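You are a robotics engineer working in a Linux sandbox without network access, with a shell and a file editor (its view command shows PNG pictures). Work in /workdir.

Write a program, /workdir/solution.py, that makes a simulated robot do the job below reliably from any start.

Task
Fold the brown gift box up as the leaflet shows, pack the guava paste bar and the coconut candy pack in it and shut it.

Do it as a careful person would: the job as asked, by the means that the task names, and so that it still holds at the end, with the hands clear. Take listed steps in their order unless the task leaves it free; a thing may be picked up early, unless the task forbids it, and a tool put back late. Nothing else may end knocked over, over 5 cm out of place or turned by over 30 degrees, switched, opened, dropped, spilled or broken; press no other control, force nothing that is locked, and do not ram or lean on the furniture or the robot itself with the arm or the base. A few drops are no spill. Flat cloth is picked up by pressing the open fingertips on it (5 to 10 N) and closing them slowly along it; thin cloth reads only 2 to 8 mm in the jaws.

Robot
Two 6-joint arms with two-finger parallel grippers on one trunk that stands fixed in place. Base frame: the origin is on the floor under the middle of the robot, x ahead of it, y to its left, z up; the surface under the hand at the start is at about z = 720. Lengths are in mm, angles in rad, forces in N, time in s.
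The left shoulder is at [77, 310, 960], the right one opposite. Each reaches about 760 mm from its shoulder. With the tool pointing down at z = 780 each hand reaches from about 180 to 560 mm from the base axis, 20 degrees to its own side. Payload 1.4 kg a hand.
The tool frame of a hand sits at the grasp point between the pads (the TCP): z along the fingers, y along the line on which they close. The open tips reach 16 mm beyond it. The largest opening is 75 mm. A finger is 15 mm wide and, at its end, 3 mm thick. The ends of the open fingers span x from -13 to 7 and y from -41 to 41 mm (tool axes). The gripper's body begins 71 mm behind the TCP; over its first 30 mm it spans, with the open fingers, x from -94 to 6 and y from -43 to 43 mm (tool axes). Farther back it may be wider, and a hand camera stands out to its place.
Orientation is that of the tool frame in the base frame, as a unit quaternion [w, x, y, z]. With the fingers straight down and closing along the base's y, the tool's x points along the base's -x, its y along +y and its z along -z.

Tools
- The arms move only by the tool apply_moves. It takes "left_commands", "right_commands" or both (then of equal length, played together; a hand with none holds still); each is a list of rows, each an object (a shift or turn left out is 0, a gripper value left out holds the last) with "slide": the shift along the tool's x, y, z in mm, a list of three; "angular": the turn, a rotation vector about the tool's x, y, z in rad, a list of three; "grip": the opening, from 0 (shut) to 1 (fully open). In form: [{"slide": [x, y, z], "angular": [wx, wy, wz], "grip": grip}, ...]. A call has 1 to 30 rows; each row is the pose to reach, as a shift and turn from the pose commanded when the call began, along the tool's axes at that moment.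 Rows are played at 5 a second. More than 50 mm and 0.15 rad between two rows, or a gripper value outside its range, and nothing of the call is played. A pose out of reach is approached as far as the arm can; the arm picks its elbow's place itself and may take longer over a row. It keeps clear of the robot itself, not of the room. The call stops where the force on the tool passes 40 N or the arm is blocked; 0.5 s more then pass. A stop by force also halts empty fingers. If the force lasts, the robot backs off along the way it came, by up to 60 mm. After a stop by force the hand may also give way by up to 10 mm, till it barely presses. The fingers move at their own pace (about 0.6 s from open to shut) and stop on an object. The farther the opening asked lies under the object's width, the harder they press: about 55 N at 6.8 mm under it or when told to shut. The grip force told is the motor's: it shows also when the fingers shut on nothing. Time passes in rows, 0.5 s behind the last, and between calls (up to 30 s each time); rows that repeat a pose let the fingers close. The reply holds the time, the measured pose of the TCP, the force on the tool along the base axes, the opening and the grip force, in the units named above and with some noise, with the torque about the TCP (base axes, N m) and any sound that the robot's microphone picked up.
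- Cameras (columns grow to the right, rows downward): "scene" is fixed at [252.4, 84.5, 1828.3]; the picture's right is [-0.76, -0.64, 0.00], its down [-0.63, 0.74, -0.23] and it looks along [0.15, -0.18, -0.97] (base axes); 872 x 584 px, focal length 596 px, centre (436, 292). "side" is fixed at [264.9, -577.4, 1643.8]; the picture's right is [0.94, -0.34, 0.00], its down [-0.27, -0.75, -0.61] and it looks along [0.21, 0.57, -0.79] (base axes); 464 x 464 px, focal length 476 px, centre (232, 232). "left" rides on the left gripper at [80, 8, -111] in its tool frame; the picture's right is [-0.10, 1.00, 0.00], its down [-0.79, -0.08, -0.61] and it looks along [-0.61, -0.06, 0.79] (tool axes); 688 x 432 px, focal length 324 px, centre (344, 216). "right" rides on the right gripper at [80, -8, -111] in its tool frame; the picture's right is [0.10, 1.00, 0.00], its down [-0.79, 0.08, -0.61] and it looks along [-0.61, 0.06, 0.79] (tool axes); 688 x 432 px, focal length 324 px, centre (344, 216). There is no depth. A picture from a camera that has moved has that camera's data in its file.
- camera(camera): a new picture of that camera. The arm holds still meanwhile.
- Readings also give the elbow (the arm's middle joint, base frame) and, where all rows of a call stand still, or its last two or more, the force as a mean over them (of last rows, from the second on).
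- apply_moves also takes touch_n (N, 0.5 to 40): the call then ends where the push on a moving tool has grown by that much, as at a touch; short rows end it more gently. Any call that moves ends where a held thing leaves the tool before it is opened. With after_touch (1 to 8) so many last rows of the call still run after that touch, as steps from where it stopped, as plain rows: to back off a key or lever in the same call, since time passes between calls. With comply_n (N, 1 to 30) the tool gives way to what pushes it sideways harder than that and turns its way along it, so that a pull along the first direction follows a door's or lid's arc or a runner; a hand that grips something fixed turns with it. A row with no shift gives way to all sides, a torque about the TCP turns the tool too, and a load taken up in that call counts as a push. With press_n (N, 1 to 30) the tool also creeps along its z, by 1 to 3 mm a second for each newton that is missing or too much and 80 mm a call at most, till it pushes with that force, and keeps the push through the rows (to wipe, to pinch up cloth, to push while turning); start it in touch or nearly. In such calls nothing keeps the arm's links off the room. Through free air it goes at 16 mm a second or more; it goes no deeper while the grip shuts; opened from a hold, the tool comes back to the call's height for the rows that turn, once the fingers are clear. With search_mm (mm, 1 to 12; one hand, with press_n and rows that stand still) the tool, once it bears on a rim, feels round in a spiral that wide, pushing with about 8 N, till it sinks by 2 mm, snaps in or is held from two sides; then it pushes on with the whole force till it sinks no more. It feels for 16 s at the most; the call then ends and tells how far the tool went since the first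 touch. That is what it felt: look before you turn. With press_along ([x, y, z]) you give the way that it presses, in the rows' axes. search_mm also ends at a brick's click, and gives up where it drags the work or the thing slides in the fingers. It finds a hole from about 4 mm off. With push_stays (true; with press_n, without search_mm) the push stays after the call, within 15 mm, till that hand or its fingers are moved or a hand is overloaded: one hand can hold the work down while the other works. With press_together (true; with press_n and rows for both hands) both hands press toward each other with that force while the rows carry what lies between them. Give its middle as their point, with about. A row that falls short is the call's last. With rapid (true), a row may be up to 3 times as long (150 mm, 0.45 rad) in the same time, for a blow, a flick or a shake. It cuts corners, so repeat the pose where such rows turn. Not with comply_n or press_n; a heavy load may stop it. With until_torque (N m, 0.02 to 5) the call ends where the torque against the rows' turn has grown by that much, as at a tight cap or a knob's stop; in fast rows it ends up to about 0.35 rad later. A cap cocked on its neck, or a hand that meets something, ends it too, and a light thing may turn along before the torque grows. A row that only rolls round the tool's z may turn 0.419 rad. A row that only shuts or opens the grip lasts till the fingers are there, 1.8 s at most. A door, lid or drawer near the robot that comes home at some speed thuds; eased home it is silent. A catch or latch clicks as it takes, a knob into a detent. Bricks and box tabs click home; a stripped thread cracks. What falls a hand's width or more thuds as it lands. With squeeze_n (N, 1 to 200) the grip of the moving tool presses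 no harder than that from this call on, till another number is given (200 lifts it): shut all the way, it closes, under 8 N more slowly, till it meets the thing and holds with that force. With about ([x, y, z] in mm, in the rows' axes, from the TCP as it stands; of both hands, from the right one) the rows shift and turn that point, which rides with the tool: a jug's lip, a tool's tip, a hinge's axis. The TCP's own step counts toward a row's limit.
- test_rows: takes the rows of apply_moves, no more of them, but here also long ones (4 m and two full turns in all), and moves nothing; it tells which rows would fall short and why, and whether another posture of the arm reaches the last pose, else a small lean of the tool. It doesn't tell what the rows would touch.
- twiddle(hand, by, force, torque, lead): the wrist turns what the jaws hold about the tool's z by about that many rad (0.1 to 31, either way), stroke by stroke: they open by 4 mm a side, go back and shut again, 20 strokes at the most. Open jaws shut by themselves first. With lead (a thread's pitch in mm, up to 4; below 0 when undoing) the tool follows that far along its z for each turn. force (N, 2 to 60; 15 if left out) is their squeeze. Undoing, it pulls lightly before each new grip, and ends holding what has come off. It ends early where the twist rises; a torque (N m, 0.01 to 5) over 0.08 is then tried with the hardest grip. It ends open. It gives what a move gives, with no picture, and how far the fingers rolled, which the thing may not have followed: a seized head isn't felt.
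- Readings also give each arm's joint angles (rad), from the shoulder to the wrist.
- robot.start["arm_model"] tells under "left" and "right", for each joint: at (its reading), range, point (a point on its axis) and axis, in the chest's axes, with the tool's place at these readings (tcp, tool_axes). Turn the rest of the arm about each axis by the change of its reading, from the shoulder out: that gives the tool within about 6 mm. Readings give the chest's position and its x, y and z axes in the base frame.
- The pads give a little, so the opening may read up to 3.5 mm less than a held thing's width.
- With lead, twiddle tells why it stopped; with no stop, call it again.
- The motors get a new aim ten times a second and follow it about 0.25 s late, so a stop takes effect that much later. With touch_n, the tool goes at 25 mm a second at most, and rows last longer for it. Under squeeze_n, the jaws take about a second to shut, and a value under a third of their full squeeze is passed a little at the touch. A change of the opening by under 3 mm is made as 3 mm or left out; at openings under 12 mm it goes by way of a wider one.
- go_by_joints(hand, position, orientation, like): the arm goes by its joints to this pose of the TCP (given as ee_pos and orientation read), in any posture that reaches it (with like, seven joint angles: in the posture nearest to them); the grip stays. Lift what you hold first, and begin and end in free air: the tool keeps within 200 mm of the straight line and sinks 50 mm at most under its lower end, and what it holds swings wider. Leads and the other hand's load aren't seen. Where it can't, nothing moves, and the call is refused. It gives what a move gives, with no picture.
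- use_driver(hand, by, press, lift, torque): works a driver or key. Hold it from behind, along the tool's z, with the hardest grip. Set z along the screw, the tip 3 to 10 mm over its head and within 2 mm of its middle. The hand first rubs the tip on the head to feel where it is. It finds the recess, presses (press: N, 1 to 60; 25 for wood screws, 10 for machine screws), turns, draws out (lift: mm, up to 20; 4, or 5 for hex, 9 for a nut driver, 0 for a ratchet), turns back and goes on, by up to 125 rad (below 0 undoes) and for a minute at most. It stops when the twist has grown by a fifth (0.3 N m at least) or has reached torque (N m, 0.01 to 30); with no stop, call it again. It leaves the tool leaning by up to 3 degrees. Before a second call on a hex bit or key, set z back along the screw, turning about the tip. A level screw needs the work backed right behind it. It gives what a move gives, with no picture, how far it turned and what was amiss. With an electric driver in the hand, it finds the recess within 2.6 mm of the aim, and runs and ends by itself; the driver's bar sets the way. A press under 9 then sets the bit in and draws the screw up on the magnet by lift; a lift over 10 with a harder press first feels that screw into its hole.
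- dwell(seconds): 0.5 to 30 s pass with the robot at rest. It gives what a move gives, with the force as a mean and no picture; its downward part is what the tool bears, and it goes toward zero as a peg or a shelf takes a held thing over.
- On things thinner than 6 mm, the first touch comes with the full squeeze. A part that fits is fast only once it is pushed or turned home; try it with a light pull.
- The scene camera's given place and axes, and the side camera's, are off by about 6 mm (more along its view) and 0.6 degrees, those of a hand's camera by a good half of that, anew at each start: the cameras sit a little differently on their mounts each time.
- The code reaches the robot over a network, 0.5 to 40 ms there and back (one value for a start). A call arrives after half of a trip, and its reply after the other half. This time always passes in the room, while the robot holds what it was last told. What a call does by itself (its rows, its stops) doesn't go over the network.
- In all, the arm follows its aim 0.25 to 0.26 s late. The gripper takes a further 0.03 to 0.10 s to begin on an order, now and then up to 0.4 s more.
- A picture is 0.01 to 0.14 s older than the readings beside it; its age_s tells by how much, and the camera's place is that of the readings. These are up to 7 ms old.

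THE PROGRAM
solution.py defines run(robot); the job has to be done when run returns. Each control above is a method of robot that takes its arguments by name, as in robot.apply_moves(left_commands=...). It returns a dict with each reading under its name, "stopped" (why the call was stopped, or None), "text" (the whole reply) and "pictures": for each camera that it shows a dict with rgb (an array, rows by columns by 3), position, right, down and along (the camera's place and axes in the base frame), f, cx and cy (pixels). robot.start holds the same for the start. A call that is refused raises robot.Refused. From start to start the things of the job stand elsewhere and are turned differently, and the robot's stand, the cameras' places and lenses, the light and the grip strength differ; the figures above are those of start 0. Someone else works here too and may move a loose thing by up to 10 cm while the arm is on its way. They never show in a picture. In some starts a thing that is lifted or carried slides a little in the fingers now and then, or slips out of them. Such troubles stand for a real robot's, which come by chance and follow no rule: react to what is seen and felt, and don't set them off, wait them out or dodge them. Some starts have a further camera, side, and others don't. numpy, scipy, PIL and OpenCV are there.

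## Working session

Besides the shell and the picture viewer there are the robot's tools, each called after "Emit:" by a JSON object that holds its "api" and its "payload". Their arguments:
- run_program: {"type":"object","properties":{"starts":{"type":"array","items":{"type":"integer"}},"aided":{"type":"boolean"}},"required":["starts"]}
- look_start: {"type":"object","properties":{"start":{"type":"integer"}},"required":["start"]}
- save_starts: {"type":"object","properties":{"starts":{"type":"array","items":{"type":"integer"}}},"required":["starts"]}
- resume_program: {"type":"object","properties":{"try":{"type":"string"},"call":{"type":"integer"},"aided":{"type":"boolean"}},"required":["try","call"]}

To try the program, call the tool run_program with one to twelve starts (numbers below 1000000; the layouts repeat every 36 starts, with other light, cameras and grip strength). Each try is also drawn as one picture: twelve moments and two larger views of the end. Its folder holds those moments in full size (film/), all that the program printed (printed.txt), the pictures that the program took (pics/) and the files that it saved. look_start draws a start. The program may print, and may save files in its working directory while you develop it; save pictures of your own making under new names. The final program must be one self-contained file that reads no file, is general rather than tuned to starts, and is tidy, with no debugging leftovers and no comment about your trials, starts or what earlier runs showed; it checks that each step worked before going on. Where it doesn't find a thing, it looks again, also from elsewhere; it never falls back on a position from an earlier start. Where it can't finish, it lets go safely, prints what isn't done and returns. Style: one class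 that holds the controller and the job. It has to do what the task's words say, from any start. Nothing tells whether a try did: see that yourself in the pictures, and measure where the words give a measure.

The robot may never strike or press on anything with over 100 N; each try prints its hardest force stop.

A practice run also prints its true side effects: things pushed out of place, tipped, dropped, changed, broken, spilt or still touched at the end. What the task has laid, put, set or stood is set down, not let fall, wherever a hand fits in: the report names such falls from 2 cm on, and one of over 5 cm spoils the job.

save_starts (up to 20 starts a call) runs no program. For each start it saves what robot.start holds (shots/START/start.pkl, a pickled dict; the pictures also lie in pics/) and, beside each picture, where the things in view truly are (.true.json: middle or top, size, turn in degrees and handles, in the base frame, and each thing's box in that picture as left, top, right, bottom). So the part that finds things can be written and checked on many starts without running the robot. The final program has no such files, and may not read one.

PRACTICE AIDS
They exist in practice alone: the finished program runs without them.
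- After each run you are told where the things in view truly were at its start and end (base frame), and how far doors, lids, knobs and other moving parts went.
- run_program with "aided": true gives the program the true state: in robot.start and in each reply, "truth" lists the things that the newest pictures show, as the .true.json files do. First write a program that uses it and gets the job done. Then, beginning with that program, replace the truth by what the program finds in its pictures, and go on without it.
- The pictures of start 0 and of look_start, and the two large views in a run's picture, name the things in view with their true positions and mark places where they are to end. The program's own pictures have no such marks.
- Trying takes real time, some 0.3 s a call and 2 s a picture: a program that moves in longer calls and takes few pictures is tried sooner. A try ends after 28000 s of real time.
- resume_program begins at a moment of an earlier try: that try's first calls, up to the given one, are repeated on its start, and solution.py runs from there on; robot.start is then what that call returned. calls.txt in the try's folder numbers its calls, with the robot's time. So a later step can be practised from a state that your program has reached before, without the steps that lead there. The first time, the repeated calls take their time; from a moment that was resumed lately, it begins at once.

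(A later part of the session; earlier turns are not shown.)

```bash
cd /workdir && wc -l src/*.py && cat src/a_head.py src/b_arm.py
```

```text
  249 src/a_head.py
  267 src/b_arm.py
  284 src/c_vision.py
  215 src/d_sight.py
  263 src/e_blank.py
  246 src/f_sides.py
  157 src/g_packs.py
   82 src/h_job.py
 1763 total
"""Folds the roll-end gift box, packs the two sweets in it and shuts it.

Box frame: origin under the middle of the floor, x along the box toward its right side wall,
y toward the lid, z up. Lengths are in mm, forces in N, and angles in degrees unless they
are joint angles.
"""
import itertools

import cv2
import numpy as np
from scipy.optimize import least_squares, minimize

TABLE = 720.0
HANDS = ('left', 'right')
SIGN = {'left': -1, 'right': 1}
OTHER = {'left': 'right', 'right': 'left'}
TIP = np.array([0.0, 0.0, 15.0])
OPEN = 75.0
TRUNK = 175.0

JOINTS = [0, 1, 3, 4, 5, 6]
LOWER = np.array([-2.5, -1.45, 0.42, -1.5, 0.1, -2.0])
UPPER = np.array([2.9, 2.0, 2.95, 1.5, 3.04, 2.0])
STIFFNESS = np.array([80, 80, 80, 10, 10, 10]) * 1000.0
LINK_WEIGHT = np.array([0, 1.47, 0.98, 0.47, 0.4, 0.7]) * 9.81
SAG = np.radians([0, 0.05, 0.19, 0.6, 0.5, 0]) / 1000
POSTURES = ([0, 0.8, 1.2, 0.9, 1.57, 0], [0, 0.6, 2.0, -0.3, 1.57, 0])

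# Balls (x, y, z, radius) that enclose the gripper's body and camera, and one finger.
HAND_BALLS = np.array(
    [(x, y, -70, 14) for x in (-82, -56, -31, -6) for y in (-30, 0, 30)]
    + [(-44, 0, z, 33) for z in (-105, -135, -166)]
    + [(-90, 0, -166, 40), (10, 0, -120, 12), (35, 0, -120, 12), (58, 0, -120, 12),
       (83, 0, -119, 24)], float)
FINGER_BALLS = np.array(
    [(0, 1, 11, 4), (-2, 2, 3, 6), (-12, 2, -4, 7), (-2, 3, -8, 7), (-24, 3, -16, 8),
     (-6, 4, -22, 9), (-38, 4, -28, 9), (-20, 5, -32, 10), (-6, 8, -44, 11), (-32, 8, -46, 12),
     (-58, 8, -46, 12)], float)

FINGER_OUTLINE = np.array([(5.85, 6.3, -7), (5.85, 2.6, 15), (5.85, 0, 15), (-5.3, 0, 15), (-16.3, 0, 3)])

# How far the six joints, the arm's base and the hand's camera may be off; a point ahead of a camera.
ERROR_SPREAD = np.r_[np.radians([2.5] * 6), 5, 5, 5, np.radians([1] * 3), 0.4, 0.4, 0.4, np.radians([0.4] * 3)]
FOCUS = np.array([0.0, 0.0, 130.0])
# The right hand's azimuth, tilt, roll and height for the calibration's pictures.
ROUGH_LEANS = [(0, 0, 0, 130), (0, 22, 0, 90), (90, 35, 90, 110), (70, 10, 30, 100), (180, 10, -180, 70)]
FINE_LEANS = [(90, 55, 90, 45), (60, 50, 90, 70), (90, 25, 90, 50), (-90, 30, -90, 50), (0, 0, 0, 40),
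              (90, 5, 0, 60), (90, 25, 0, 50), (90, 20, 40, 140)]

PACKS = {'guava paste bar': (110.0, 48.0, 20.0), 'coconut candy pack': (118.0, 50.0, 18.0)}
# A grip on a pack: skew, side tilt, tilt along the pack, and distance behind its middle.
PACK_GRIPS = sorted(itertools.product((0, 14, -14, 26, -26), (0, 8, -8, 15, -15), (12, 25, 40), (0, 20)),
                    key=lambda grip: np.abs(grip) @ (2, 3, 1, 0.9))
SIDE_LANE = (0, 62, 355)
PLOUGH_LANE = (55, 68, 420)
SIDE_CREASES = {'outer': 90, 'strip': 88, 'inner': 92, 'front ear': 90, 'back ear': 90}
CREASE_RANGES = dict(front=(0, 96), back=(0, 100), lid=(-48, 96), tuck=(0, 104), outer=(0, 96), strip=(0, 96),
                     inner=(0, 112), ear=(-16, 112), wing=(-8, 124))
STROKE_SPOTS = [(0, 242), (0, 165), (0, 82), (0, 0), (0, -85)] + [
    (s * x, y) for s in (1, -1) for x, y in ((108, -82), (108, 82), (120, 0), (102, 166), (188, 0))]


class Setback(Exception):
    """A step did not go as planned and may be tried again."""


def box_panels():
    """name -> (parent, a point of its crease, direction away from it, outline), all laid flat."""
    panels = {
        'floor': (None, (0, 0), (0, 1), [(-88, -51.5), (88, -51.5), (88, 51.5), (-88, 51.5)]),
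        'front': ('floor', (0, -51.5), (0, -1), [(-85, -51.5), (-85, -114), (85, -114), (85, -51.5)]),
        'back': ('floor', (0, 51.5), (0, 1), [(85, 51.5), (85, 114.5), (-85, 114.5), (-85, 51.5)]),
        'lid': ('back', (0, 114.5), (0, 1),
                [(76.5, 114.5), (76.5, 213.5), (-76.5, 213.5), (-76.5, 114.5)]),
        'tuck': ('lid', (0, 213.5), (0, 1),
                 [(72.5, 213.5), (72.5, 252), (69, 263), (62, 269.5), (54, 271.5), (-54, 271.5),
                  (-62, 269.5), (-69, 263), (-72.5, 252), (-72.5, 213.5)])}
    sides = {
        'outer': ('floor', 88, [(88, -52.7), (151, -52.7), (151, 52.7), (88, 52.7)]),
        'strip': ('outer', 151, [(151, -48.5), (158, -48.5), (158, 48.5), (151, 48.5)]),
        'inner': ('strip', 158, [(158, -48.3), (217.5, -45.3), (217.5, 45.3), (158, 48.3)]),
        'front ear': ('front', 85, [(85, -111.7), (106, -110.7), (131.5, -96), (131.5, -58),
                                    (128, -54.5), (85, -54.5)]),
        'back ear': ('back', 85, [(85, 54.5), (128, 54.5), (131.5, 58), (131.5, 96), (106, 110.7),
                                  (85, 111.7)]),
        'wing': ('lid', 76.5, [(76.5, 116.7), (90, 120.5), (104, 129.7), (117.7, 143.3),
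                               (130, 159.5), (130, 188), (76.5, 206.7)])}
    for name, (parent, crease, outline) in sides.items():
        for side, s in SIGN.items():
            panels[f'{side} {name}'] = (f'{side} {parent}' if parent in sides else parent,
                                        (s * crease, 0), (s, 0), [(s * x, y) for x, y in outline][::s])
    return panels


def make_shape(panels, thickness):
    """Adds to the panels what the fitting needs: points along their edges and their half-planes."""
    names = list(panels)
    owner, points, normals = [], [], []
    planes = np.zeros((len(names), 10, 3))
    moves = np.eye(len(names), dtype=bool)
    for k, (parent, _, _, outline) in enumerate(panels.values()):
        if parent:
            moves[k] |= moves[names.index(parent)]
        corners = np.array(outline, float)
        for j, (a, b) in enumerate(zip(corners, np.roll(corners, -1, 0))):
            normal = unit([b[1] - a[1], a[0] - b[0]])
            planes[k, j] = *normal, -normal @ a
            count = max(1, int(norm(b - a) / 5))
            for i in range(count):
                owner.append(k)
                points.append((*(a + (i + 0.5) / count * (b - a)), 0))
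                normals.append((*normal, 0))
    return dict(panels=panels, names=names, half=thickness / 2, planes=planes, moves=moves,
                owner=np.array(owner), points=np.array(points), normals=np.array(normals))


def norm(v):
    return np.linalg.norm(v, axis=-1)


def unit(v):
    v = np.asarray(v, float)
    return v / (norm(v)[..., None] + 1e-12)


def cross(a, b):
    a, b = np.asarray(a, float), np.asarray(b, float)
    return a[..., [1, 2, 0]] * b[..., [2, 0, 1]] - a[..., [2, 0, 1]] * b[..., [1, 2, 0]]


def wrap(angle):
    return (angle + 180) % 360 - 180


def cos_sin(angle):
    return np.array([np.cos(np.radians(angle)), np.sin(np.radians(angle))])


def turn(vector):
    return cv2.Rodrigues(np.asarray(vector, float))[0]


def turn_of(rotation):
    return cv2.Rodrigues(np.ascontiguousarray(rotation))[0].ravel()


def rx(angle):
    return turn((np.radians(angle), 0, 0))


def ry(angle):
    return turn((0, np.radians(angle), 0))


def rz(angle):
    return turn((0, 0, np.radians(angle)))


def frame(rotation, point, anchor=(0, 0, 0)):
    """The pose with this rotation that has its own point `anchor` at `point`."""
    pose = np.eye(4)
    pose[:3, :3] = rotation
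    pose[:3, 3] = np.asarray(point, float) - rotation @ np.asarray(anchor, float)
    return pose


def twist(step, about):
    """A shift step[:3] with a turn step[3:] (rad) about a point."""
    return frame(turn(step[3:]), about + step[:3], about)


def on_table(x, y, yaw):
    return frame(rz(yaw), (x, y, TABLE))


def place_of(pose):
    return np.array([pose[0, 3], pose[1, 3], np.degrees(np.arctan2(pose[1, 0], pose[0, 0]))])


def at(pose, points):
    return np.asarray(points, float) @ pose[:3, :3].T + pose[:3, 3]


def inv(pose):
    return frame(pose[:3, :3].T, (0, 0, 0), pose[:3, 3])


def axes(z, y):
    z = unit(z)
    y = unit(y - z * (z @ y))
    return np.c_[cross(y, z), y, z]


def lean(azimuth, tilt, roll=0):
    """Fingers tilted from straight down toward an azimuth; unrolled, the camera is underneath."""
    return rz(azimuth) @ ry(180 - tilt) @ rz(roll)


def finger(side, width):
    """The tip of the finger on the given side of the tool's y."""
    return TIP + (0, side * width / 2, 0)


def backed(pose, distance):
    return pose @ frame(np.eye(3), (0, 0, -distance))


def raised(pose, height):
    return frame(np.eye(3), (0, 0, height)) @ pose


def blend(a, b, t):
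    rotation = turn(t * turn_of(b[:3, :3] @ a[:3, :3].T)) @ a[:3, :3]
    return frame(rotation, a[:3, 3] + t * (b[:3, 3] - a[:3, 3]))


def rows_between(a, b, step, angle=0.1):
    spin = norm(turn_of(b[:3, :3] @ a[:3, :3].T))
    return int(np.ceil(max(norm(b[:3, 3] - a[:3, 3]) / step, spin / angle, 1e-6)))


def ball_gap(a, b):
    return (norm(a[:, None, :3] - b[:, :3]) - a[:, 3:] - b[:, 3]).min()


def project(view, points):
    local = at(inv(view['pose']), points)
    return view['centre'] + view['f'] * local[..., :2] / np.maximum(local[..., 2:], 5)


def sample(image, pixels):
    pixels = np.asarray(pixels, np.float32)
    return cv2.remap(image, pixels[..., 0], pixels[..., 1], cv2.INTER_LINEAR)


BOX = make_shape(box_panels(), 3.0)
SHAPES = {'box': BOX}
for _name, (_l, _w, _h) in PACKS.items():
    _outline = np.array([(-1, -1), (1, -1), (1, 1), (-1, 1)]) * (_l / 2, _w / 2)
    SHAPES[_name] = make_shape({'floor': (None, (0, 0), (0, 1), _outline)}, _h)

# The map of the table: cell size, and x and y of each cell.
CELL = 4.0
MAP = np.stack(np.meshgrid(np.arange(40, 1000, CELL), np.arange(-760, 760, CELL), indexing='ij'), -1)


class GiftBoxJob:
    """The controller of both arms, the vision and the job."""

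    def __init__(self, robot):
        self.robot = robot
        self.arm, self.mount, self.error, self.q, self.aim_q = {}, {}, {}, {}, {}
        self.reading, self.sent, self.pose, self.aim = {}, {}, {}, {}
        for hand in HANDS:
            model = robot.start['arm_model'][hand]
            chest = np.array(robot.start['chest position'], float).round()
            tool = np.array(model['tool_axes'], float)
            self.arm[hand] = dict(
                at=np.array(model['at'])[JOINTS], points=np.array(model['point'])[JOINTS] + chest,
                axes=unit(np.array(model['axis'])[JOINTS]),
                tool=frame(axes(tool[2], tool[1]), chest + model['tcp']))
            s = -SIGN[hand]
            along = unit((-0.607, -0.06 * s, 0.792))
            self.mount[hand] = frame(axes(along, cross(along, (-0.099 * s, 0.995, 0))), (80, 8 * s, -111))
            self.error[hand] = np.zeros(18)
        self.width = {hand: OPEN for hand in HANDS}
        self.calibrated = {hand: np.zeros(18) for hand in HANDS}
        self.error.update(scene=np.zeros(6))
        self.sightings = []
        self.box = dict(shape=BOX, pose=on_table(400, 0, 0), angles=dict.fromkeys(BOX['names'][1:], 0.0))
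        self.things = {'box': self.box}
        self.table = self.scene = self.lead = self.grasp = None
        self.clicks = 0
        self.latched, self.packed, self.parked = [], [], {}
        self.take(robot.start, reset=True)

    # ---- The arms' geometry. error: 6 joint offsets, a twist of the base, a twist of the camera.

    def chain(self, hand, q, nominal=False):
        """The tool's pose, and a point and the axis of each joint."""
        arm = self.arm[hand]
        pose = np.eye(4) if nominal else twist(self.error[hand][6:12], arm['points'][0])
        rotation, shift = pose[:3, :3], pose[:3, 3]
        points, directions = np.empty((6, 3)), np.empty((6, 3))
        for i, (point, axis) in enumerate(zip(arm['points'], arm['axes'])):
            points[i], directions[i] = rotation @ point + shift, rotation @ axis
            rotation = rotation @ turn(axis * (q[i] - arm['at'][i]))
            shift = points[i] - rotation @ point
        return frame(rotation, shift) @ arm['tool'], points, directions

    def ik(self, hand, pose, q=None, nominal=False):
        """Joint angles for a pose, and their least distance from a limit (below 0: out of reach)."""
        q = np.array(self.aim_q[hand] if q is None else q, float)
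        for _ in range(30):
            now, points, directions = self.chain(hand, q, nominal)
            miss = np.r_[pose[:3, 3] - now[:3, 3], 200 * turn_of(pose[:3, :3] @ now[:3, :3].T)]
            if np.abs(miss).max() < 0.05:
                read = q - self.error[hand][:6]
                return q, min((read - LOWER).min(), (UPPER - read).min())
            jacobian = np.c_[cross(directions, now[:3, 3] - points), 200 * directions]
            step = np.linalg.solve(jacobian @ jacobian.T + 25 * np.eye(6), jacobian @ miss)
            q += step * min(1, 0.4 / np.abs(step).max())
        return q, -1.0

    def posture(self, hand, pose):
        best = self.ik(hand, pose, POSTURES[0])
        return best if best[1] > 0 else max(best, self.ik(hand, pose, POSTURES[1]), key=lambda r: r[1])

    def droop(self, hand, q):
        """How far the true joint angles lie from those that are read."""
        pose, points, directions = self.chain(hand, q, nominal=True)
        centres = np.array([points[0], *(points[1:5] + points[2:6]) / 2, at(pose, (-44, 0, -95))])
        torques = [directions[i] @ cross(LINK_WEIGHT[i:] @ (centres[i:] - points[i]), (0, 0, -1))
                   for i in range(6)]
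        return self.error[hand][:6] + SAG * torques

    def true_joints(self, hand, reading):
        guess = np.array(self.last[f'{hand}_joint angles'])[JOINTS]
        q = self.ik(hand, reading, guess, nominal=True)[0]
        return q + self.droop(hand, q)

    def as_read(self, hand, q):
        read = q - self.droop(hand, q - self.error[hand][:6])
        return self.chain(hand, read, nominal=True)[0]

    def balls(self, hand, q, width):
        """Balls round the hand (first) and the arm."""
        pose, points, _ = self.chain(hand, q)
        parts = [HAND_BALLS] + [FINGER_BALLS * (1, s, 1, 1) + (0, s * width / 2, 0, 0) for s in (1, -1)]
        parts = [np.c_[at(pose, part[:, :3]), part[:, 3]] for part in parts]
        for k, count, radius in ((4, 3, 34), (3, 7, 38), (2, 7, 44)):
            parts.append(np.c_[np.linspace(points[k], points[k - 1], count), np.full(count, radius)])
        return np.vstack(parts)

    def headroom(self, hand, q, width):
        """The hand's least distance from the trunk and the leaflet."""
        balls = self.balls(hand, q, width)[:-14]
        x, y, z, radius = balls.T
        foot, low, high = self.table['leaflet']
        slope = (foot - x) * 0.83 + (z - TABLE) * 0.55
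        outside = np.maximum.reduce([slope, low - y, y - high, z - TABLE - 290])
        return (np.minimum.reduce([np.hypot(x, y) - TRUNK, x - 120, outside]) - radius).min()

    def clearance(self, hand, q, width):
        """The arm's least distance from anything."""
        balls = self.balls(hand, q, width)
        other = self.balls(OTHER[hand], self.aim_q[OTHER[hand]], self.width[OTHER[hand]])
        gaps = [ball_gap(balls, other), (balls[:, 2] - balls[:, 3]).min() - TABLE, self.headroom(hand, q, width)]
        for thing in self.things.values():
            if not thing.get('held'):
                gaps.append((self.distance(thing, balls[:, :3]) - balls[:, 3]).min())
        return min(gaps)

    def reachable(self, hand, poses, width=OPEN):
        """The poses' worst margin, in mm; 200 mm count as one radian to a joint's limit."""
        worst = np.inf
        for pose in poses:
            q, margin = self.posture(hand, pose)
            if margin < 0:
                return 200 * margin - 100
            worst = min(worst, 200 * margin, self.headroom(hand, q, width))
        return worst

    # ---- Motion. A key is (pose, opening) or (pose, opening, least number of rows).

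    def take(self, reply, reset=False):
        self.clicks += 'click' in reply['text']
        if 'left_ee_pos' in reply:
            self.last = reply
            for hand in HANDS:
                w, *vector = reply[f'{hand}_orientation']
                rotation = turn(2 * np.arctan2(norm(vector), w) * unit(vector))
                self.reading[hand] = frame(rotation, reply[f'{hand}_ee_pos'])
            if reset:
                self.sent = dict(self.reading)
            self.update_poses()
        return reply

    def update_poses(self):
        for hand in HANDS:
            self.q[hand] = self.true_joints(hand, self.reading[hand])
            self.aim_q[hand] = self.true_joints(hand, self.sent[hand])
            self.pose[hand] = self.chain(hand, self.q[hand])[0]
            self.aim[hand] = self.chain(hand, self.aim_q[hand])[0]

    def opening(self, hand):
        return self.last[f'{hand}_width']

    def wait(self, seconds):
        self.take(self.robot.dwell(seconds=seconds))

    def play(self, paths, **options):
        """Plays, for each hand, a list of (pose, opening), one for each row."""
        while True:
            commands, count = {}, min(30, len(next(iter(paths.values()))))
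            for hand, path in paths.items():
                q, origin, rows = self.aim_q[hand], inv(self.sent[hand]), []
                for pose, width in path[:count]:
                    q = self.ik(hand, pose, q)[0]
                    self.sent[hand] = self.as_read(hand, q)
                    step = origin @ self.sent[hand]
                    rows.append(dict(slide=step[:3, 3].tolist(), angular=turn_of(step[:3, :3]).tolist(),
                                     grip=float(np.clip(width / OPEN, 0, 1))))
                commands[f'{hand}_commands'] = rows
                self.width[hand] = path[count - 1][1]
            idle = {hand: [(self.aim[hand], self.width[hand])] for hand in HANDS if hand not in paths
                    and norm(self.aim[hand][:3, 3] - self.pose[hand][:3, 3]) > 8}
            try:
                reply = self.robot.apply_moves(**commands, **options)
            except self.robot.Refused as refusal:
                for hand in paths:
                    self.sent[hand] = self.as_read(hand, self.aim_q[hand])
                raise Setback(f'a move was refused: {refusal}')
            text, options = reply['text'], {}
            halted = bool(reply['stopped']) or 'out of reach' in text
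            self.take(reply, reset=halted)
            if halted and 'left the tool' not in text:
                raise Setback(f'a move was stopped: {reply["stopped"] or "out of reach"}')
            if halted:
                count = max(1, int(text.split('stopped in row ')[1].split()[0]) - 1)
                paths = self.rejoin({**idle, **{hand: path[count:] for hand, path in paths.items()}}, paths)
            else:
                paths = {hand: path[count:] for hand, path in paths.items()}
            if not all(paths.values()):
                return

    def rejoin(self, rests, paths):
        """Leads the hands from where a stop left them back onto the rest of their paths."""
        rests = {hand: rest or paths[hand][-1:] for hand, rest in rests.items()}
        lead = max(rows_between(self.aim[hand], rest[0][0], 40, 0.12) for hand, rest in rests.items())
        length = max(map(len, rests.values()))
        return {hand: [(blend(self.aim[hand], rest[0][0], i / lead), rest[0][1]) for i in range(1, lead)]
                + rest + rest[-1:] * (length - len(rest)) for hand, rest in rests.items()}

    def move_hands(self, keys, step=20, **options):
        """Moves the hands in straight lines from key to key, by `step` mm a row at most."""
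        paths, poses = {hand: [] for hand in keys}, dict(self.aim)
        for stage in zip(*keys.values()):
            rows = max(max([rows_between(poses[hand], key[0], step), *key[2:]])
                       for hand, key in zip(keys, stage))
            for hand, (pose, width, *_) in zip(keys, stage):
                paths[hand] += [(blend(poses[hand], pose, (i + 1) / rows), width) for i in range(rows)]
                poses[hand] = pose
        self.play(paths, **options)

    def move(self, hand, *keys, step=20, **options):
        self.move_hands({hand: keys}, step, **options)

    def track(self, hand, *keys, gain=0.6, step=8):
        """Goes from key to key, each time making up for a share of the joints' give so far."""
        for pose, *rest in keys:
            give = gain * (self.aim_q[hand] - self.q[hand])
            self.move(hand, (self.chain(hand, self.ik(hand, pose)[0] + give)[0], *rest), step=step)

    def pushing(self, hand, pose, force, point=TIP):
        """The pose to ask for, so that the hand stands at `pose` and exerts the force there."""
        q = self.ik(hand, pose)[0]
        _, points, directions = self.chain(hand, q)
        return self.chain(hand, q + cross(directions, at(pose, point) - points) @ force / STIFFNESS)[0]

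    def bearing(self, hand, pose, weight, point=TIP):
        return self.pushing(hand, pose, np.array([0, 0, -weight]), point)

    def joint_path(self, hand, postures):
        path = [self.aim_q[hand]]
        for goal in postures:
            start, rows = path[-1], 1 + int(np.abs(goal - path[-1]).max() / 0.25)
            while True:
                part = np.linspace(start, goal, rows + 1)
                poses = [self.chain(hand, q)[0] for q in part]
                if all(rows_between(a, b, 42, 0.13) == 1 for a, b in zip(poses, poses[1:])):
                    break
                rows += 1 + rows // 8
            path += list(part[1:])
        return path

    def route(self, hand, pose, width):
        """A way by the joints through free air, direct or with a detour upward."""
        goal, margin = self.posture(hand, pose)
        if margin < 0:
            raise Setback('a pose is out of reach')
        size = max(width, self.width[hand])
        enough = min(18, *(self.clearance(hand, q, size) - 2 for q in (self.aim_q[hand], goal)))
        here, rest = self.aim[hand], self.rest_pose(hand)
        best = -np.inf, None
        for detour in ([], [raised(pose, 60)], [raised(here, 60)], [raised(here, 70), raised(pose, 70)],
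                       [rest], [raised(here, 70), rest, raised(pose, 70)],
                       [raised(here, 130), raised(pose, 130)]):
            postures = [self.posture(hand, via) for via in detour]
            if all(margin > 0.03 for _, margin in postures):
                path = self.joint_path(hand, [q for q, _ in postures] + [goal])
                room = min(self.clearance(hand, q, size) for q in path)
                if room > best[0]:
                    best = room, path
                if room >= enough:
                    break
        return [(self.chain(hand, q)[0], width) for q in best[1][1:] + [goal]]

    def travel(self, hand, pose, width):
        self.play({hand: self.route(hand, pose, width)})

    def rest_pose(self, hand, wide=False):
        """Beside the work, with the camera on it; `wide`: out of the scene camera's way."""
        s = -SIGN[hand]
        if wide:
            return frame(lean(0, 15), (285, s * 500, 930), TIP)
        return frame(lean(-s * 90, 20, -s * 90), (380, s * 300, 900), TIP)

    def withdraw(self, *hands, wide=False):
        """Takes the hands to their rest poses."""
        routes = {hand: self.route(hand, self.rest_pose(hand, wide), OPEN) for hand in hands
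                  if rows_between(self.aim[hand], self.rest_pose(hand, wide), 15) > 1}
        if routes:
            length = max(map(len, routes.values()))
            self.play({hand: way + way[-1:] * (length - len(way)) for hand, way in routes.items()})
```

```bash
cd /workdir && cat src/c_vision.py
```

```text
    # ---- Vision. A thing is a dict with its shape, its pose on the table and its creases' angles.

    def frames(self, thing):
        """The pose of each panel, as a map from the flat blank's coordinates."""
        shape, poses = thing['shape'], {}
        for name, (parent, point, (x, y), _) in shape['panels'].items():
            if parent is None:
                poses[name] = thing['pose'] @ frame(np.eye(3), (0, 0, shape['half']))
            else:
                rotation = turn(np.radians(thing['angles'][name]) * np.array([y, -x, 0]))
                poses[name] = poses[parent] @ frame(rotation, (*point, 0), (*point, 0))
        return np.array(list(poses.values()))

    @staticmethod
    def inside(shape, local):
        """How far points (panel, point, xy) lie outside their panels' outlines."""
        planes = shape['planes']
        return (local[..., :2] @ planes[:, :, :2].transpose(0, 2, 1) + planes[:, None, :, 2]).max(-1)

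    def distance(self, thing, points):
        poses = self.frames(thing)
        local = (points - poses[:, None, :3, 3]) @ poses[:, :3, :3]
        beside = np.maximum(self.inside(thing['shape'], local), 0)
        return np.hypot(beside, np.maximum(np.abs(local[..., 2]) - thing['shape']['half'], 0)).min(0)

    def view(self, camera):
        """Takes a picture and prepares it for fitting."""
        return self.prepare(camera, self.take(self.robot.camera(camera=camera))['pictures'][camera])

    def prepare(self, camera, picture):
        rgb = cv2.GaussianBlur(picture['rgb'].astype(np.float32), (0, 0), 0.9)
        log = np.log(rgb + 8)
        warm, green = log[..., 0] - log[..., 2], log[..., 1] - (log[..., 0] + log[..., 2]) / 2
        light = log.mean(-1)
        blue = warm < np.percentile(warm, 20)
        level = np.median(light[blue])

        def ramp(value, low, high):
            return np.clip((value - low) / (high - low), 0, 1)

        plain = ramp(np.abs(green - 0.03), 0.17, 0.09)
        table = ramp(warm, 0.0, -0.13) * plain
        card = ramp(warm, 0.2, 0.4) * plain
        red, teal = ramp(green, -0.07, -0.15), ramp(green, 0.09, 0.15) * ramp(warm, 0.25, 0.1)
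        white = ramp(light - level, 0.2, 0.4) * ramp(np.abs(warm - 0.08), 0.28, 0.18)
        evidence = {'box': card - np.maximum.reduce([table, red, teal, 0.5 * white]), 'table': table}
        for name, own, other in zip(PACKS, (red, teal), (teal, red)):
            evidence[name] = np.maximum(own, 0.6 * white) - np.maximum.reduce([table, other, card])
        scale = cv2.blur(rgb.mean(-1), (7, 7))[..., None] + 15
        given = frame(axes(picture['along'], np.array(picture['down'], float)), picture['position'])
        pose = self.camera_pose(camera, self.pose.get(camera, given))
        balls = np.vstack([self.balls(hand, self.q[hand], self.opening(hand)) for hand in HANDS])
        balls = balls[norm(balls[:, :3] - pose[:3, 3]) > balls[:, 3] + 30]
        view = dict(camera=camera, pose=pose, given=given, f=picture['f'], log=log, evidence=evidence, balls=balls,
                    centre=np.array([picture['cx'], picture['cy']]) - 0.5, clear=np.ones(light.shape, np.uint8),
                    slopes=[np.gradient(rgb, axis=axis) / scale for axis in (1, 0)])
        depths = (balls[:, :3] - pose[:3, 3]) @ pose[:3, 2]
        for pixel, radius, depth in zip(project(view, balls[:, :3]), balls[:, 3], depths):
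            if depth > 20:
                cv2.circle(view['clear'], pixel.astype(int).tolist(), int((1.15 * radius + 1) * view['f'] / depth), 0, -1)
        return view

    def camera_pose(self, camera, pose):
        """The true pose of a camera, from its hand's pose or from the pose that is given for it."""
        if camera in HANDS:
            return pose @ twist(self.error[camera][12:], TIP) @ self.mount[camera]
        return pose @ twist(self.error.get(camera, np.zeros(6)), np.zeros(3))

    @staticmethod
    def hidden(view, points):
        """Whether an arm stands between the camera and each point."""
        eye = view['pose'][:3, 3]
        centres, radii = view['balls'][:, :3] - eye, view['balls'][:, 3]
        along = unit(points - eye) @ centres.T
        miss = (centres ** 2).sum(1) - along ** 2
        return ((miss < (1.15 * radii + 1) ** 2) & (along > 0) & (along < norm(points - eye)[:, None] + radii)).any(1)

    def edges(self, view, thing):
        """The points of the thing's edges that the camera should see, and their normals in the picture."""
        shape, poses, eye = thing['shape'], self.frames(thing), view['pose'][:3, 3]
        owner = shape['owner']
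        rotations = poses[owner, :3, :3]
        points = np.einsum('nij,nj->ni', rotations, shape['points']) + poses[owner, :3, 3]
        outward, face = np.einsum('nij,nj->ni', rotations, shape['normals']), rotations[:, :, 2]
        across = unit(cross(cross(face, outward), points - eye))
        across *= np.sign((across * outward).sum(1))[:, None]
        points += shape['half'] * np.sign((across * face).sum(1))[:, None] * face
        pixels = project(view, points)
        depth = (points - eye) @ view['pose'][:3, 2]
        keep = (depth > 40) & (np.abs(pixels - view['centre']) < view['centre'] - 5).all(1)
        keep[keep] = ~self.hidden(view, points[keep])
        owner, points, across, face, pixels, depth = (v[keep] for v in (owner, points, across, face, pixels, depth))
        origin = ((eye - poses[:, None, :3, 3]) @ poses[:, :3, :3])

        def first_hit(offset):
            rays = points + across * (offset * depth / view['f'] + 0.5)[:, None] - eye
            local = rays @ poses[:, :3, :3]
            reach = -origin[..., 2] / (local[..., 2] + 1e-9)
            hit = (reach > 0) & (self.inside(shape, origin + reach[..., None] * local) <= 0)
            hit[owner, np.arange(len(owner))] = False
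            gap = np.where(hit, (reach - 1) * norm(rays), np.inf)
            return gap.min(0), gap.argmin(0)

        (near, behind), (far, _) = first_hit(2), first_hit(6)
        free = np.isinf(near) & np.isinf(far)
        parallel = np.abs((face * poses[behind, :3, 2]).sum(1)) > 0.85
        inner = np.isfinite(near) & (near > -6) & ~(parallel & (near < 10))
        keep = (free | inner) & (first_hit(-1)[0] > -8)
        normals = unit(across @ view['pose'][:3, :2])
        return dict(owner=owner[keep], points=points[keep], pixels=pixels[keep], normals=normals[keep],
                    free=free[keep])

    @staticmethod
    def contrast(view, name, edges, offsets):
        """How much each edge point, shifted by each offset along its normal, looks like an edge."""
        normal = edges['normals'][:, None]
        spots = edges['pixels'][:, None] + offsets[:, None] * normal
        gx, gy = (sample(slope, spots) for slope in view['slopes'])
        nx, ny = normal[..., :1], normal[..., 1:]
        strength = norm(gx * nx + gy * ny) - 0.7 * norm(gx * ny - gy * nx)
        within, beyond = (sample(view['evidence'][name], spots + s * normal) for s in (-2.5, 2.5))
        fits = np.where(edges['free'][:, None], (within - beyond) / 1.2, np.minimum(within, beyond) + 0.4)
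        return np.maximum(strength, 0) * np.clip(fits, 0, 1)

    def fit(self, views, name, thing, spread, ranges, shift=(0, 0), slack=None):
        """Moves the thing, its creases and the cameras till its edges lie on those in the pictures.

        spread: how far each crease's angle may be off; shift: the same for the thing's place (mm,
        degrees); slack: the same for each view's camera. Returns the thing, and for each view the
        camera's pose, the pictures' weight on that pose and the number of edge points found.
        """
        shape = thing['shape']
        slack = slack or [(1e-3, 1e-3)] * len(views)
        creases = [shape['names'].index(crease) for crease in spread]
        sigma = np.r_[shift[0], shift[0], np.radians([shift[1], *spread.values()]),
                      np.repeat(np.array(slack) * (1, np.pi / 180), 3)] + 1e-6
        first, x = 3 + len(spread), np.zeros(len(sigma))
        pivot = thing['pose'][:3, 3]

        def state():
            angles = {crease: thing['angles'][crease] + d for crease, d in zip(spread, np.degrees(x[3:]))}
            pose = twist(np.r_[x[:2], 0, 0, 0, x[2]], pivot) @ thing['pose']
            cameras = [twist(step, at(view['pose'], FOCUS)) @ view['pose']
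                       for step, view in zip(x[first:].reshape(-1, 6), views)]
            return {**thing, 'pose': pose, 'angles': {**thing['angles'], **angles}}, cameras

        for reach in ranges:
            now, cameras = state()
            poses, rows, misses, weights, counts = self.frames(now), [], [], [], []
            for i, (view, camera) in enumerate(zip(views, cameras)):
                view = {**view, 'pose': camera}
                edges = self.edges(view, now)
                counts.append(0)
                if len(edges['free']) < 5:
                    continue
                offsets = np.arange(-reach - 1.5, reach + 1.6, 0.5)
                strength = self.contrast(view, name, edges, offsets)
                best = (strength * (1 - 0.6 * (offsets / (reach + 2)) ** 2)).argmax(1)
                peak = strength[np.arange(len(best)), best]
                share = np.maximum(strength - 0.6 * peak[:, None], 0) * (np.abs(offsets - offsets[best, None]) < 2.1)
                weight = np.clip((peak - 0.02) / 0.05, 0, 1) * np.where(edges['free'], 1, 0.3 * (reach < 7))
                local = at(inv(camera), edges['points'])
                normal = edges['normals']
                pull = np.c_[normal, -(normal * local[:, :2]).sum(1) / local[:, 2]] @ camera[:3, :3].T
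                pull *= view['f'] / local[:, 2:]
                row = np.zeros((len(pull), len(x)))
                row[:, :2], row[:, 2] = pull[:, :2], cross(edges['points'] - pivot, pull)[:, 2]
                for column, k in enumerate(creases, 3):
                    _, point, (dx, dy), _ = shape['panels'][shape['names'][k]]
                    moment = cross(edges['points'] - at(poses[k], (*point, 0)), pull)
                    row[:, column] = moment @ poses[k, :3, :3] @ (dy, -dx, 0) * shape['moves'][edges['owner'], k]
                centre = at(camera, FOCUS)
                row[:, first + 6 * i:first + 6 * i + 6] = -np.c_[pull, cross(edges['points'] - centre, pull)]
                rows.append(row)
                misses.append(share @ offsets / (share.sum(1) + 1e-9))
                weights.append(weight)
                counts[-1] = int((weight * (np.abs(misses[-1]) < 1.5)).sum())
            if not rows:
                normal_matrix = np.zeros((len(x), len(x)))
                break
            jacobian, miss, weight = np.vstack(rows), np.concatenate(misses), np.concatenate(weights)
            step = np.zeros(len(x))
            for _ in range(6):
                robust = weight / (1 + ((miss - jacobian @ step) / (0.5 + reach / 5)) ** 2) / (2 + reach)
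                normal_matrix = jacobian.T @ (robust[:, None] * jacobian)
                step = np.linalg.solve(normal_matrix + np.diag(sigma ** -2.0),
                                       jacobian.T @ (robust * miss) - x / sigma ** 2)
            x += step
        now, cameras = state()
        blocks = [normal_matrix[k:k + 6, k:k + 6] for k in range(first, len(x), 6)]
        return now, list(zip(cameras, blocks, counts))

    def agreement(self, views, name, thing):
        """How well the thing's silhouette and edges agree with the pictures."""
        outlines = [at(pose, np.c_[outline, np.zeros(len(outline))])
                    for pose, (*_, outline) in zip(self.frames(thing), thing['shape']['panels'].values())]
        total = 0
        for view in views:
            mask = np.zeros_like(view['clear'])
            for outline in outlines:
                cv2.fillPoly(mask, [np.round(4 * project(view, outline)).astype(np.int32)], 1, shift=2)
            pixel = norm(thing['pose'][:3, 3] - view['pose'][:3, 3]) / view['f']
            total += view['evidence'][name][mask & view['clear'] > 0].sum() * pixel ** 2 / 30
            edges = self.edges(view, thing)
            if len(edges['free']):
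                strength = self.contrast(view, name, edges, np.arange(-1.5, 1.6, 0.75)).max(1)
                total += (np.clip((strength - 0.03) / 0.08, 0, 1) - np.where(edges['free'], 0.5, 0.3)).sum()
        return total

    def sweep(self, views, box, creases):
        """Tries each crease over its whole range, and changes it where the pictures clearly speak for that."""
        best = self.agreement(views, 'box', box)
        for _ in range(3):
            before = box
            for crease in creases:
                low, high = CREASE_RANGES[crease.split()[-1]]
                trials = [{**box, 'angles': {**box['angles'], crease: angle}} for angle in np.arange(low, high, 4.0)]
                scores = [self.agreement(views, 'box', trial) for trial in trials]
                if max(scores) > best + 7:
                    box, best = trials[np.argmax(scores)], max(scores)
            if box is before:
                break
        return box

    def plan_view(self, view, name, height=0.0):
        """A layer of evidence as seen on a level plane, on the table's map; 0 where an arm hides it."""
        points = np.dstack([MAP, np.full(MAP.shape[:2], TABLE + height)])
        layer = sample(view['evidence'][name], project(view, points))
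        layer[(points - view['pose'][:3, 3]) @ view['pose'][:3, 2] < 30] = 0
        return layer * ~self.hidden(view, points.reshape(-1, 3)).reshape(layer.shape)

    def search(self, view, name, thing, yaws, allowed=None):
        """Looks for the thing all over the table; returns its best pose and how well that matches."""
        height = 2 * thing['shape']['half']
        layer, eye = self.plan_view(view, name, height), view['pose'][:3, 3]
        if allowed is not None:
            layer = np.where(allowed, layer, np.minimum(layer, 0))
        size = 76 if name == 'box' else 22
        layer = cv2.copyMakeBorder(layer.astype(np.float32), *[size] * 4, cv2.BORDER_CONSTANT, value=0)
        x, y, _ = place_of(thing['pose'])
        best = -1.0, thing['pose']
        for yaw in yaws:
            mask = np.zeros((2 * size + 1,) * 2, np.uint8)
            poses = self.frames({**thing, 'pose': on_table(x, y, yaw)})
            for pose, (*_, outline) in zip(poses, thing['shape']['panels'].values()):
                rays = at(pose, np.c_[outline, np.full(len(outline), thing['shape']['half'])]) - eye
                shadow = (eye + rays * (TABLE + height - eye[2]) / rays[:, 2:])[:, :2] - (x, y)
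                cv2.fillPoly(mask, [np.round((shadow[:, ::-1] / CELL + size) * 4).astype(np.int32)], 1, shift=2)
            rim = cv2.dilate(mask, np.ones((9, 9), np.uint8)) - mask
            template = (mask - 0.6 * rim).astype(np.float32)
            score = cv2.matchTemplate(layer, template / np.abs(template).sum(), cv2.TM_CCORR)
            spot = np.unravel_index(score.argmax(), score.shape)
            if score[spot] > best[0]:
                best = score[spot], on_table(*MAP[spot], yaw)
        return best[1], best[0]

    def survey(self, view):
        """Finds the table's edges and the foot of the leaflet."""
        blue = self.plan_view(view, 'table') > 0.5
        bright = sample(view['log'].mean(-1), project(view, np.dstack([MAP, np.full(blue.shape, TABLE)])))
        blue &= bright > np.median(bright[blue]) - 0.5
        blue = cv2.morphologyEx(blue.astype(np.uint8), cv2.MORPH_OPEN, np.ones((4, 4), np.uint8)) > 0
        xs, ys = MAP[:, 0, 0], MAP[0, :, 1]
        front = xs[np.argmax(blue[:, np.abs(ys) < 450].mean(1) > 0.15)]
        sideways = ys[blue[(xs > front) & (xs < front + 300)].mean(0) > 0.15]
        points = np.c_[MAP.reshape(-1, 2), np.full(blue.size, TABLE)]
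        covered = np.zeros(blue.size, bool)
        for thing in self.things.values():
            near = norm(points - thing['pose'][:3, 3]) < 300
            covered[near] |= self.distance(thing, points[near]) < 14
        covered = (covered | self.hidden(view, points)).reshape(blue.shape)
        rest = ~blue & ~covered & (bright > np.median(bright[blue]) - 0.4) & (MAP[..., 0] > front + 380)
        rest &= (MAP[..., 0] < front + 560) & (np.abs(MAP[..., 1]) < 400)
        rest = cv2.morphologyEx(rest.astype(np.uint8), cv2.MORPH_OPEN, np.ones((5, 5), np.uint8))
        count, labels, stats, _ = cv2.connectedComponentsWithStats(rest)
        leaflet = front + 430, -330, 330
        if count > 1 and stats[1:, 4].max() > 600:
            cells = MAP[labels == 1 + stats[1:, 4].argmax()]
            foot = np.percentile(cells[:, 0], 0.5)
            low = cells[cells[:, 0] < foot + 90, 1]
            leaflet = foot, min(low.min(), low.max() - 440), max(low.max(), low.min() + 440)
        sideways = [*sideways, *(self.table['sides'] if self.table else ())]
        self.table = dict(front=front, sides=(min(sideways), max(sideways)), leaflet=leaflet)
```

```bash
cd /workdir && cat src/d_sight.py
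```

```text
    # ---- Calibration: the flat blank is the target that ties the cameras and both arms together.

    def find_fingertips(self, hand, views):
        """Corrects the hand camera's mount by where it sees the open fingers."""
        points, tangents = [], []
        for side in (1, -1):
            corners = FINGER_OUTLINE * (1, side, 1) + (0, side * self.opening(hand) / 2, 0)
            for a, b, count in zip(corners, corners[1:], (14, 6, 8, 8)):
                points += list(a + np.linspace(0.15, 0.85, count)[:, None] * (b - a))
                tangents += [unit(b - a)] * count
        view = {**views[0], 'pose': self.mount[hand]}
        gx, gy = (np.mean([v['slopes'][axis] for v in views], 0) for axis in (0, 1))

        def score(shifts):
            shifted = np.array(points) + np.atleast_2d(shifts)[:, None]
            pixels = project(view, shifted)
            along = unit(project(view, shifted + tangents) - pixels)
            slope = sample(gx, pixels) * along[..., 1:] - sample(gy, pixels) * along[..., :1]
            return np.sqrt(norm(slope) + 1e-3).mean(-1)

        across = np.arange(-9, 9.1, 0.6)
        shifts = np.stack(np.meshgrid(across, across, np.arange(-9, 9.1, 1.5)), -1).reshape(-1, 3)
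        shifts = shifts @ self.mount[hand][:3, :3].T
        rough = shifts[score(shifts).argmax()]
        simplex = rough + 0.6 * np.eye(4, 3)
        self.mount[hand][:3, 3] -= minimize(lambda shift: -score(shift)[0], rough, method='Nelder-Mead',
                                            options=dict(initial_simplex=simplex, xatol=0.02)).x

    def sighting(self, view):
        """The camera's pose relative to the flat blank, with its weight; None if too little is seen."""
        box, camera = self.box, view['camera']
        yaws = place_of(box['pose'])[2] + np.arange(-9, 10, 3)
        near = norm(MAP - box['pose'][:2, 3]) < 380
        guess = box['pose'] @ inv(self.search(view, 'box', box, yaws, near)[0]) @ view['pose']
        if camera in HANDS:
            trials = [self.fit([{**view, 'pose': pose}], 'box', box, {}, (30, 20, 12, 8, 5, 3, 3), slack=[(25, 6)])
                      for pose in (view['pose'], guess)]
            noise = np.repeat((1.0, 0.005), 3)
        else:
            trials = [self.fit([view], 'box', box, {}, (5, 3, 3), slack=[(10, 0.8)])]
            noise = np.repeat((0.3, 0.0002), 3)
        pose, weight, count = max((trial[1][0] for trial in trials), key=lambda found: found[2])
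        if count < max(50, 0.6 * self.edges({**view, 'pose': pose}, box)['free'].sum()):
            return None
        spread = np.linalg.inv(weight + 1e-6 * np.eye(6)) + np.diag(noise ** 2)
        joints = self.q[camera] - self.error[camera][:6] if camera in HANDS else None
        return dict(camera=camera, joints=joints, given=view['given'], seen=inv(box['pose']) @ pose,
                    weight=np.linalg.cholesky(np.linalg.inv(spread)).T)

    def adjust(self):
        """Fits the errors of the arms and the cameras to all sightings."""
        sigma = np.r_[ERROR_SPREAD, ERROR_SPREAD, 7, 7, 7, np.radians([0.6] * 3)]

        def misses(x):
            errors = x[:len(sigma)] * sigma
            self.error = dict(left=errors[:18], right=errors[18:36], scene=errors[36:])
            parts = [x[:len(sigma)]]
            for (place, sightings), shift in zip(self.sightings, x[len(sigma):].reshape(-1, 3)):
                blank = on_table(*place + shift)
                for sighting in sightings:
                    camera, seen = sighting['camera'], blank @ sighting['seen']
                    pose = sighting['given']
                    if camera in HANDS:
                        pose = self.chain(camera, sighting['joints'] + self.error[camera][:6])[0]
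                    pose = self.camera_pose(camera, pose)
                    miss = sighting['weight'] @ np.r_[at(pose, FOCUS) - at(seen, FOCUS),
                                                      turn_of(pose[:3, :3] @ seen[:3, :3].T)]
                    parts.append(miss / (1 + miss @ miss / 30) ** 0.25)
            return np.concatenate(parts)

        x = least_squares(misses, np.zeros(len(sigma) + 3 * len(self.sightings)), method='lm', ftol=1e-4).x
        misses(x)
        self.box['pose'] = on_table(*self.sightings[-1][0] + x[-3:])
        self.calibrated = {hand: self.error[hand].copy() for hand in HANDS}
        self.update_poses()

    def viewpoint(self, hand, azimuth, tilt, roll, height):
        """A pose with this lean from which the hand's camera sees the blank, or None."""
        s = SIGN[hand]
        rotation = lean(s * azimuth, tilt, s * roll)
        camera = frame(rotation, (0, 0, height), TIP) @ self.mount[hand]
        ahead = camera[:2, 3] + camera[:2, 2] * min(camera[2, 3] / max(-camera[2, 2], 0.01), 330)
        ideal = at(self.box['pose'], (0, 30, 0))[:2] - ahead
        for share in np.arange(0, 0.9, 0.1):
            pose = frame(rotation, (*ideal + share * ((400, -s * 150) - ideal), TABLE + height), TIP)
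            q, margin = self.posture(hand, pose)
            if margin > 0.08 and self.clearance(hand, q, OPEN) > 25:
                return pose
        return None

    def calibrate(self, leans):
        """Looks at the flat blank from several poses of each hand."""
        self.observe()
        place, sightings = place_of(self.box['pose']), []
        for hand in HANDS:
            views = []
            for entry in leans:
                pose = self.viewpoint(hand, *entry)
                if pose is not None:
                    self.travel(hand, pose, OPEN)
                    self.wait(0.5)
                    views.append(self.view(hand))
                    sightings.append(self.sighting(views[-1]))
            if views and not self.sightings:
                self.find_fingertips(hand, views)
            self.withdraw(hand, wide=True)
        before = self.box['pose']
        scene = self.observe()[0]
        moved = np.abs(place_of(inv(before) @ self.box['pose'])).max() > 2.5
        sightings = [sighting for sighting in sightings + [self.sighting(scene)] if sighting]
        cameras = [sighting['camera'] for sighting in sightings]
        if moved or 'scene' not in cameras or min(map(cameras.count, HANDS)) < 3:
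            raise Setback('the blank moved or was not seen well')
        self.sightings.append((place, sightings))
        self.adjust()

    # ---- Keeping track of the things.

    def observe(self, *hands, unsure=()):
        """Updates the box from new pictures, and each given arm's model for the place where it stands.

        unsure: the creases that may have changed much.
        """
        for hand in hands:
            if hand != self.holder():
                self.error[hand] = self.calibrated[hand].copy()
        self.update_poses()
        views = [self.view(camera) for camera in ('scene', *hands)]
        self.fit_box(views, unsure)
        self.scene = views[0]
        if self.grasp:
            self.grasp['crease'] = inv(self.pose[self.holder()]) @ self.hinge('front', 0)
        return views

    def fit_box(self, views, unsure):
        box, scene = self.box, views[0]
        if not self.grasp:
            yaws = place_of(box['pose'])[2] + np.arange(-40, 41, 5)
            poses = box['pose'], self.search(scene, 'box', box, yaws, norm(MAP - box['pose'][:2, 3]) < 420)[0]
            trials = [self.fit([scene], 'box', {**box, 'pose': pose}, {}, (6, 4, 3), (8, 5)) for pose in poses]
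            box = max(trials, key=lambda trial: trial[1][0][2])[0]
        for ranges in ((10, 6, 4, 3, 3), (6, 4, 3)):
            spread = {name: 4 for name, angle in box['angles'].items() if angle and name not in self.fixed()}
            slack = [(1e-3, 1e-3)] + [(2.5, 0.7)] * (len(views) - 1)
            fitted, cameras = self.fit(views, 'box', box, spread, ranges, (4, 2), slack)
            seen = [{**view, 'pose': pose} for view, (pose, _, _) in zip(views, cameras)]
            box, unsure = self.sweep(seen, fitted, [name for name in unsure if name not in self.fixed()]), ()
            if box is fitted:
                break
        self.box.update(box)
        for view, (pose, _, _) in zip(views[1:], cameras[1:]):
            if view['camera'] != self.holder():
                self.correct_arm(view['camera'], pose @ inv(view['pose']))

    def fixed(self):
        """The creases that a hand or a locked side wall holds at a known angle."""
        names = ['front'] * bool(self.grasp or self.latched) + ['back'] * bool(self.latched)
        return names + [f'{side} {name}' for side in self.latched for name in SIDE_CREASES]

    def correct_arm(self, hand, change):
        base = self.arm[hand]['points'][0]
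        pose = change @ twist(self.error[hand][6:12], base)
        self.error[hand][6:12] = np.r_[at(pose, base) - base, turn_of(pose[:3, :3])]
        self.update_poses()

    def look_again(self, *hands):
        """A last look before a hand touches the box; a box that has been moved calls for a new approach."""
        before = self.box['pose']
        self.observe(*hands)
        if np.abs(place_of(inv(before) @ self.box['pose'])).max() > 10:
            raise Setback('the box has been moved')

    def spot_pack(self, name, view, near=None):
        """Looks for a pack in a picture; returns it and how well it matches."""
        foot, low, high = self.table['leaflet']
        x, y = MAP[..., 0], MAP[..., 1]
        allowed = (x > self.table['front']) & (x < foot + 150 * ((y < low - 30) | (y > high + 30)))
        if near is not None:
            allowed &= norm(MAP - near) < 200
        pack = dict(shape=SHAPES[name], pose=on_table(*(near if near is not None else (450, 0)), 0), angles={})
        pack['pose'], score = self.search(view, name, pack, range(0, 180, 10), allowed)
        ranges = (12, 8, 5, 3) if view['camera'] in HANDS else (4, 3, 3)
        return self.fit([view], name, pack, {}, ranges, (8, 6))[0], score

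    def find_pack(self, name):
        """Searches with the fixed cameras, then with the hands' from several places."""
        best = self.spot_pack(name, self.scene)
        hands = HANDS[::1 if name == next(iter(PACKS)) else -1]
        looks = [(hand, y) for y in (330, 130, 500) for hand in hands if hand != self.holder()]
        for camera, y in looks + [('side', 0)] * ('side' in self.robot.start['pictures']):
            if best[1] > 0.62:
                break
            if camera in HANDS:
                self.travel(camera, frame(lean(180, 12), (370, -SIGN[camera] * y, 930), TIP), OPEN)
            best = max(best, self.spot_pack(name, self.view(camera)), key=lambda found: found[1])
            if camera in HANDS:
                self.withdraw(camera, wide=True)
        if best[1] < 0.42:
            raise Setback(f'the {name} is not to be seen')
        self.things[name] = best[0]

    def explore(self):
        """Finds the blank, the table, the leaflet and the packs, and calibrates the arms roughly."""
        scene = self.prepare('scene', self.robot.start['pictures']['scene'])
        for again in (False, True):
            if again:
                self.withdraw(*HANDS, wide=True)
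                scene = self.view('scene')
            self.box['pose'], score = self.search(scene, 'box', self.box, range(0, 360, 6))
            self.survey(scene)
        if score < 0.45:
            raise Setback('the blank is not to be seen')
        self.calibrate(ROUGH_LEANS)
        self.survey(self.scene)
```

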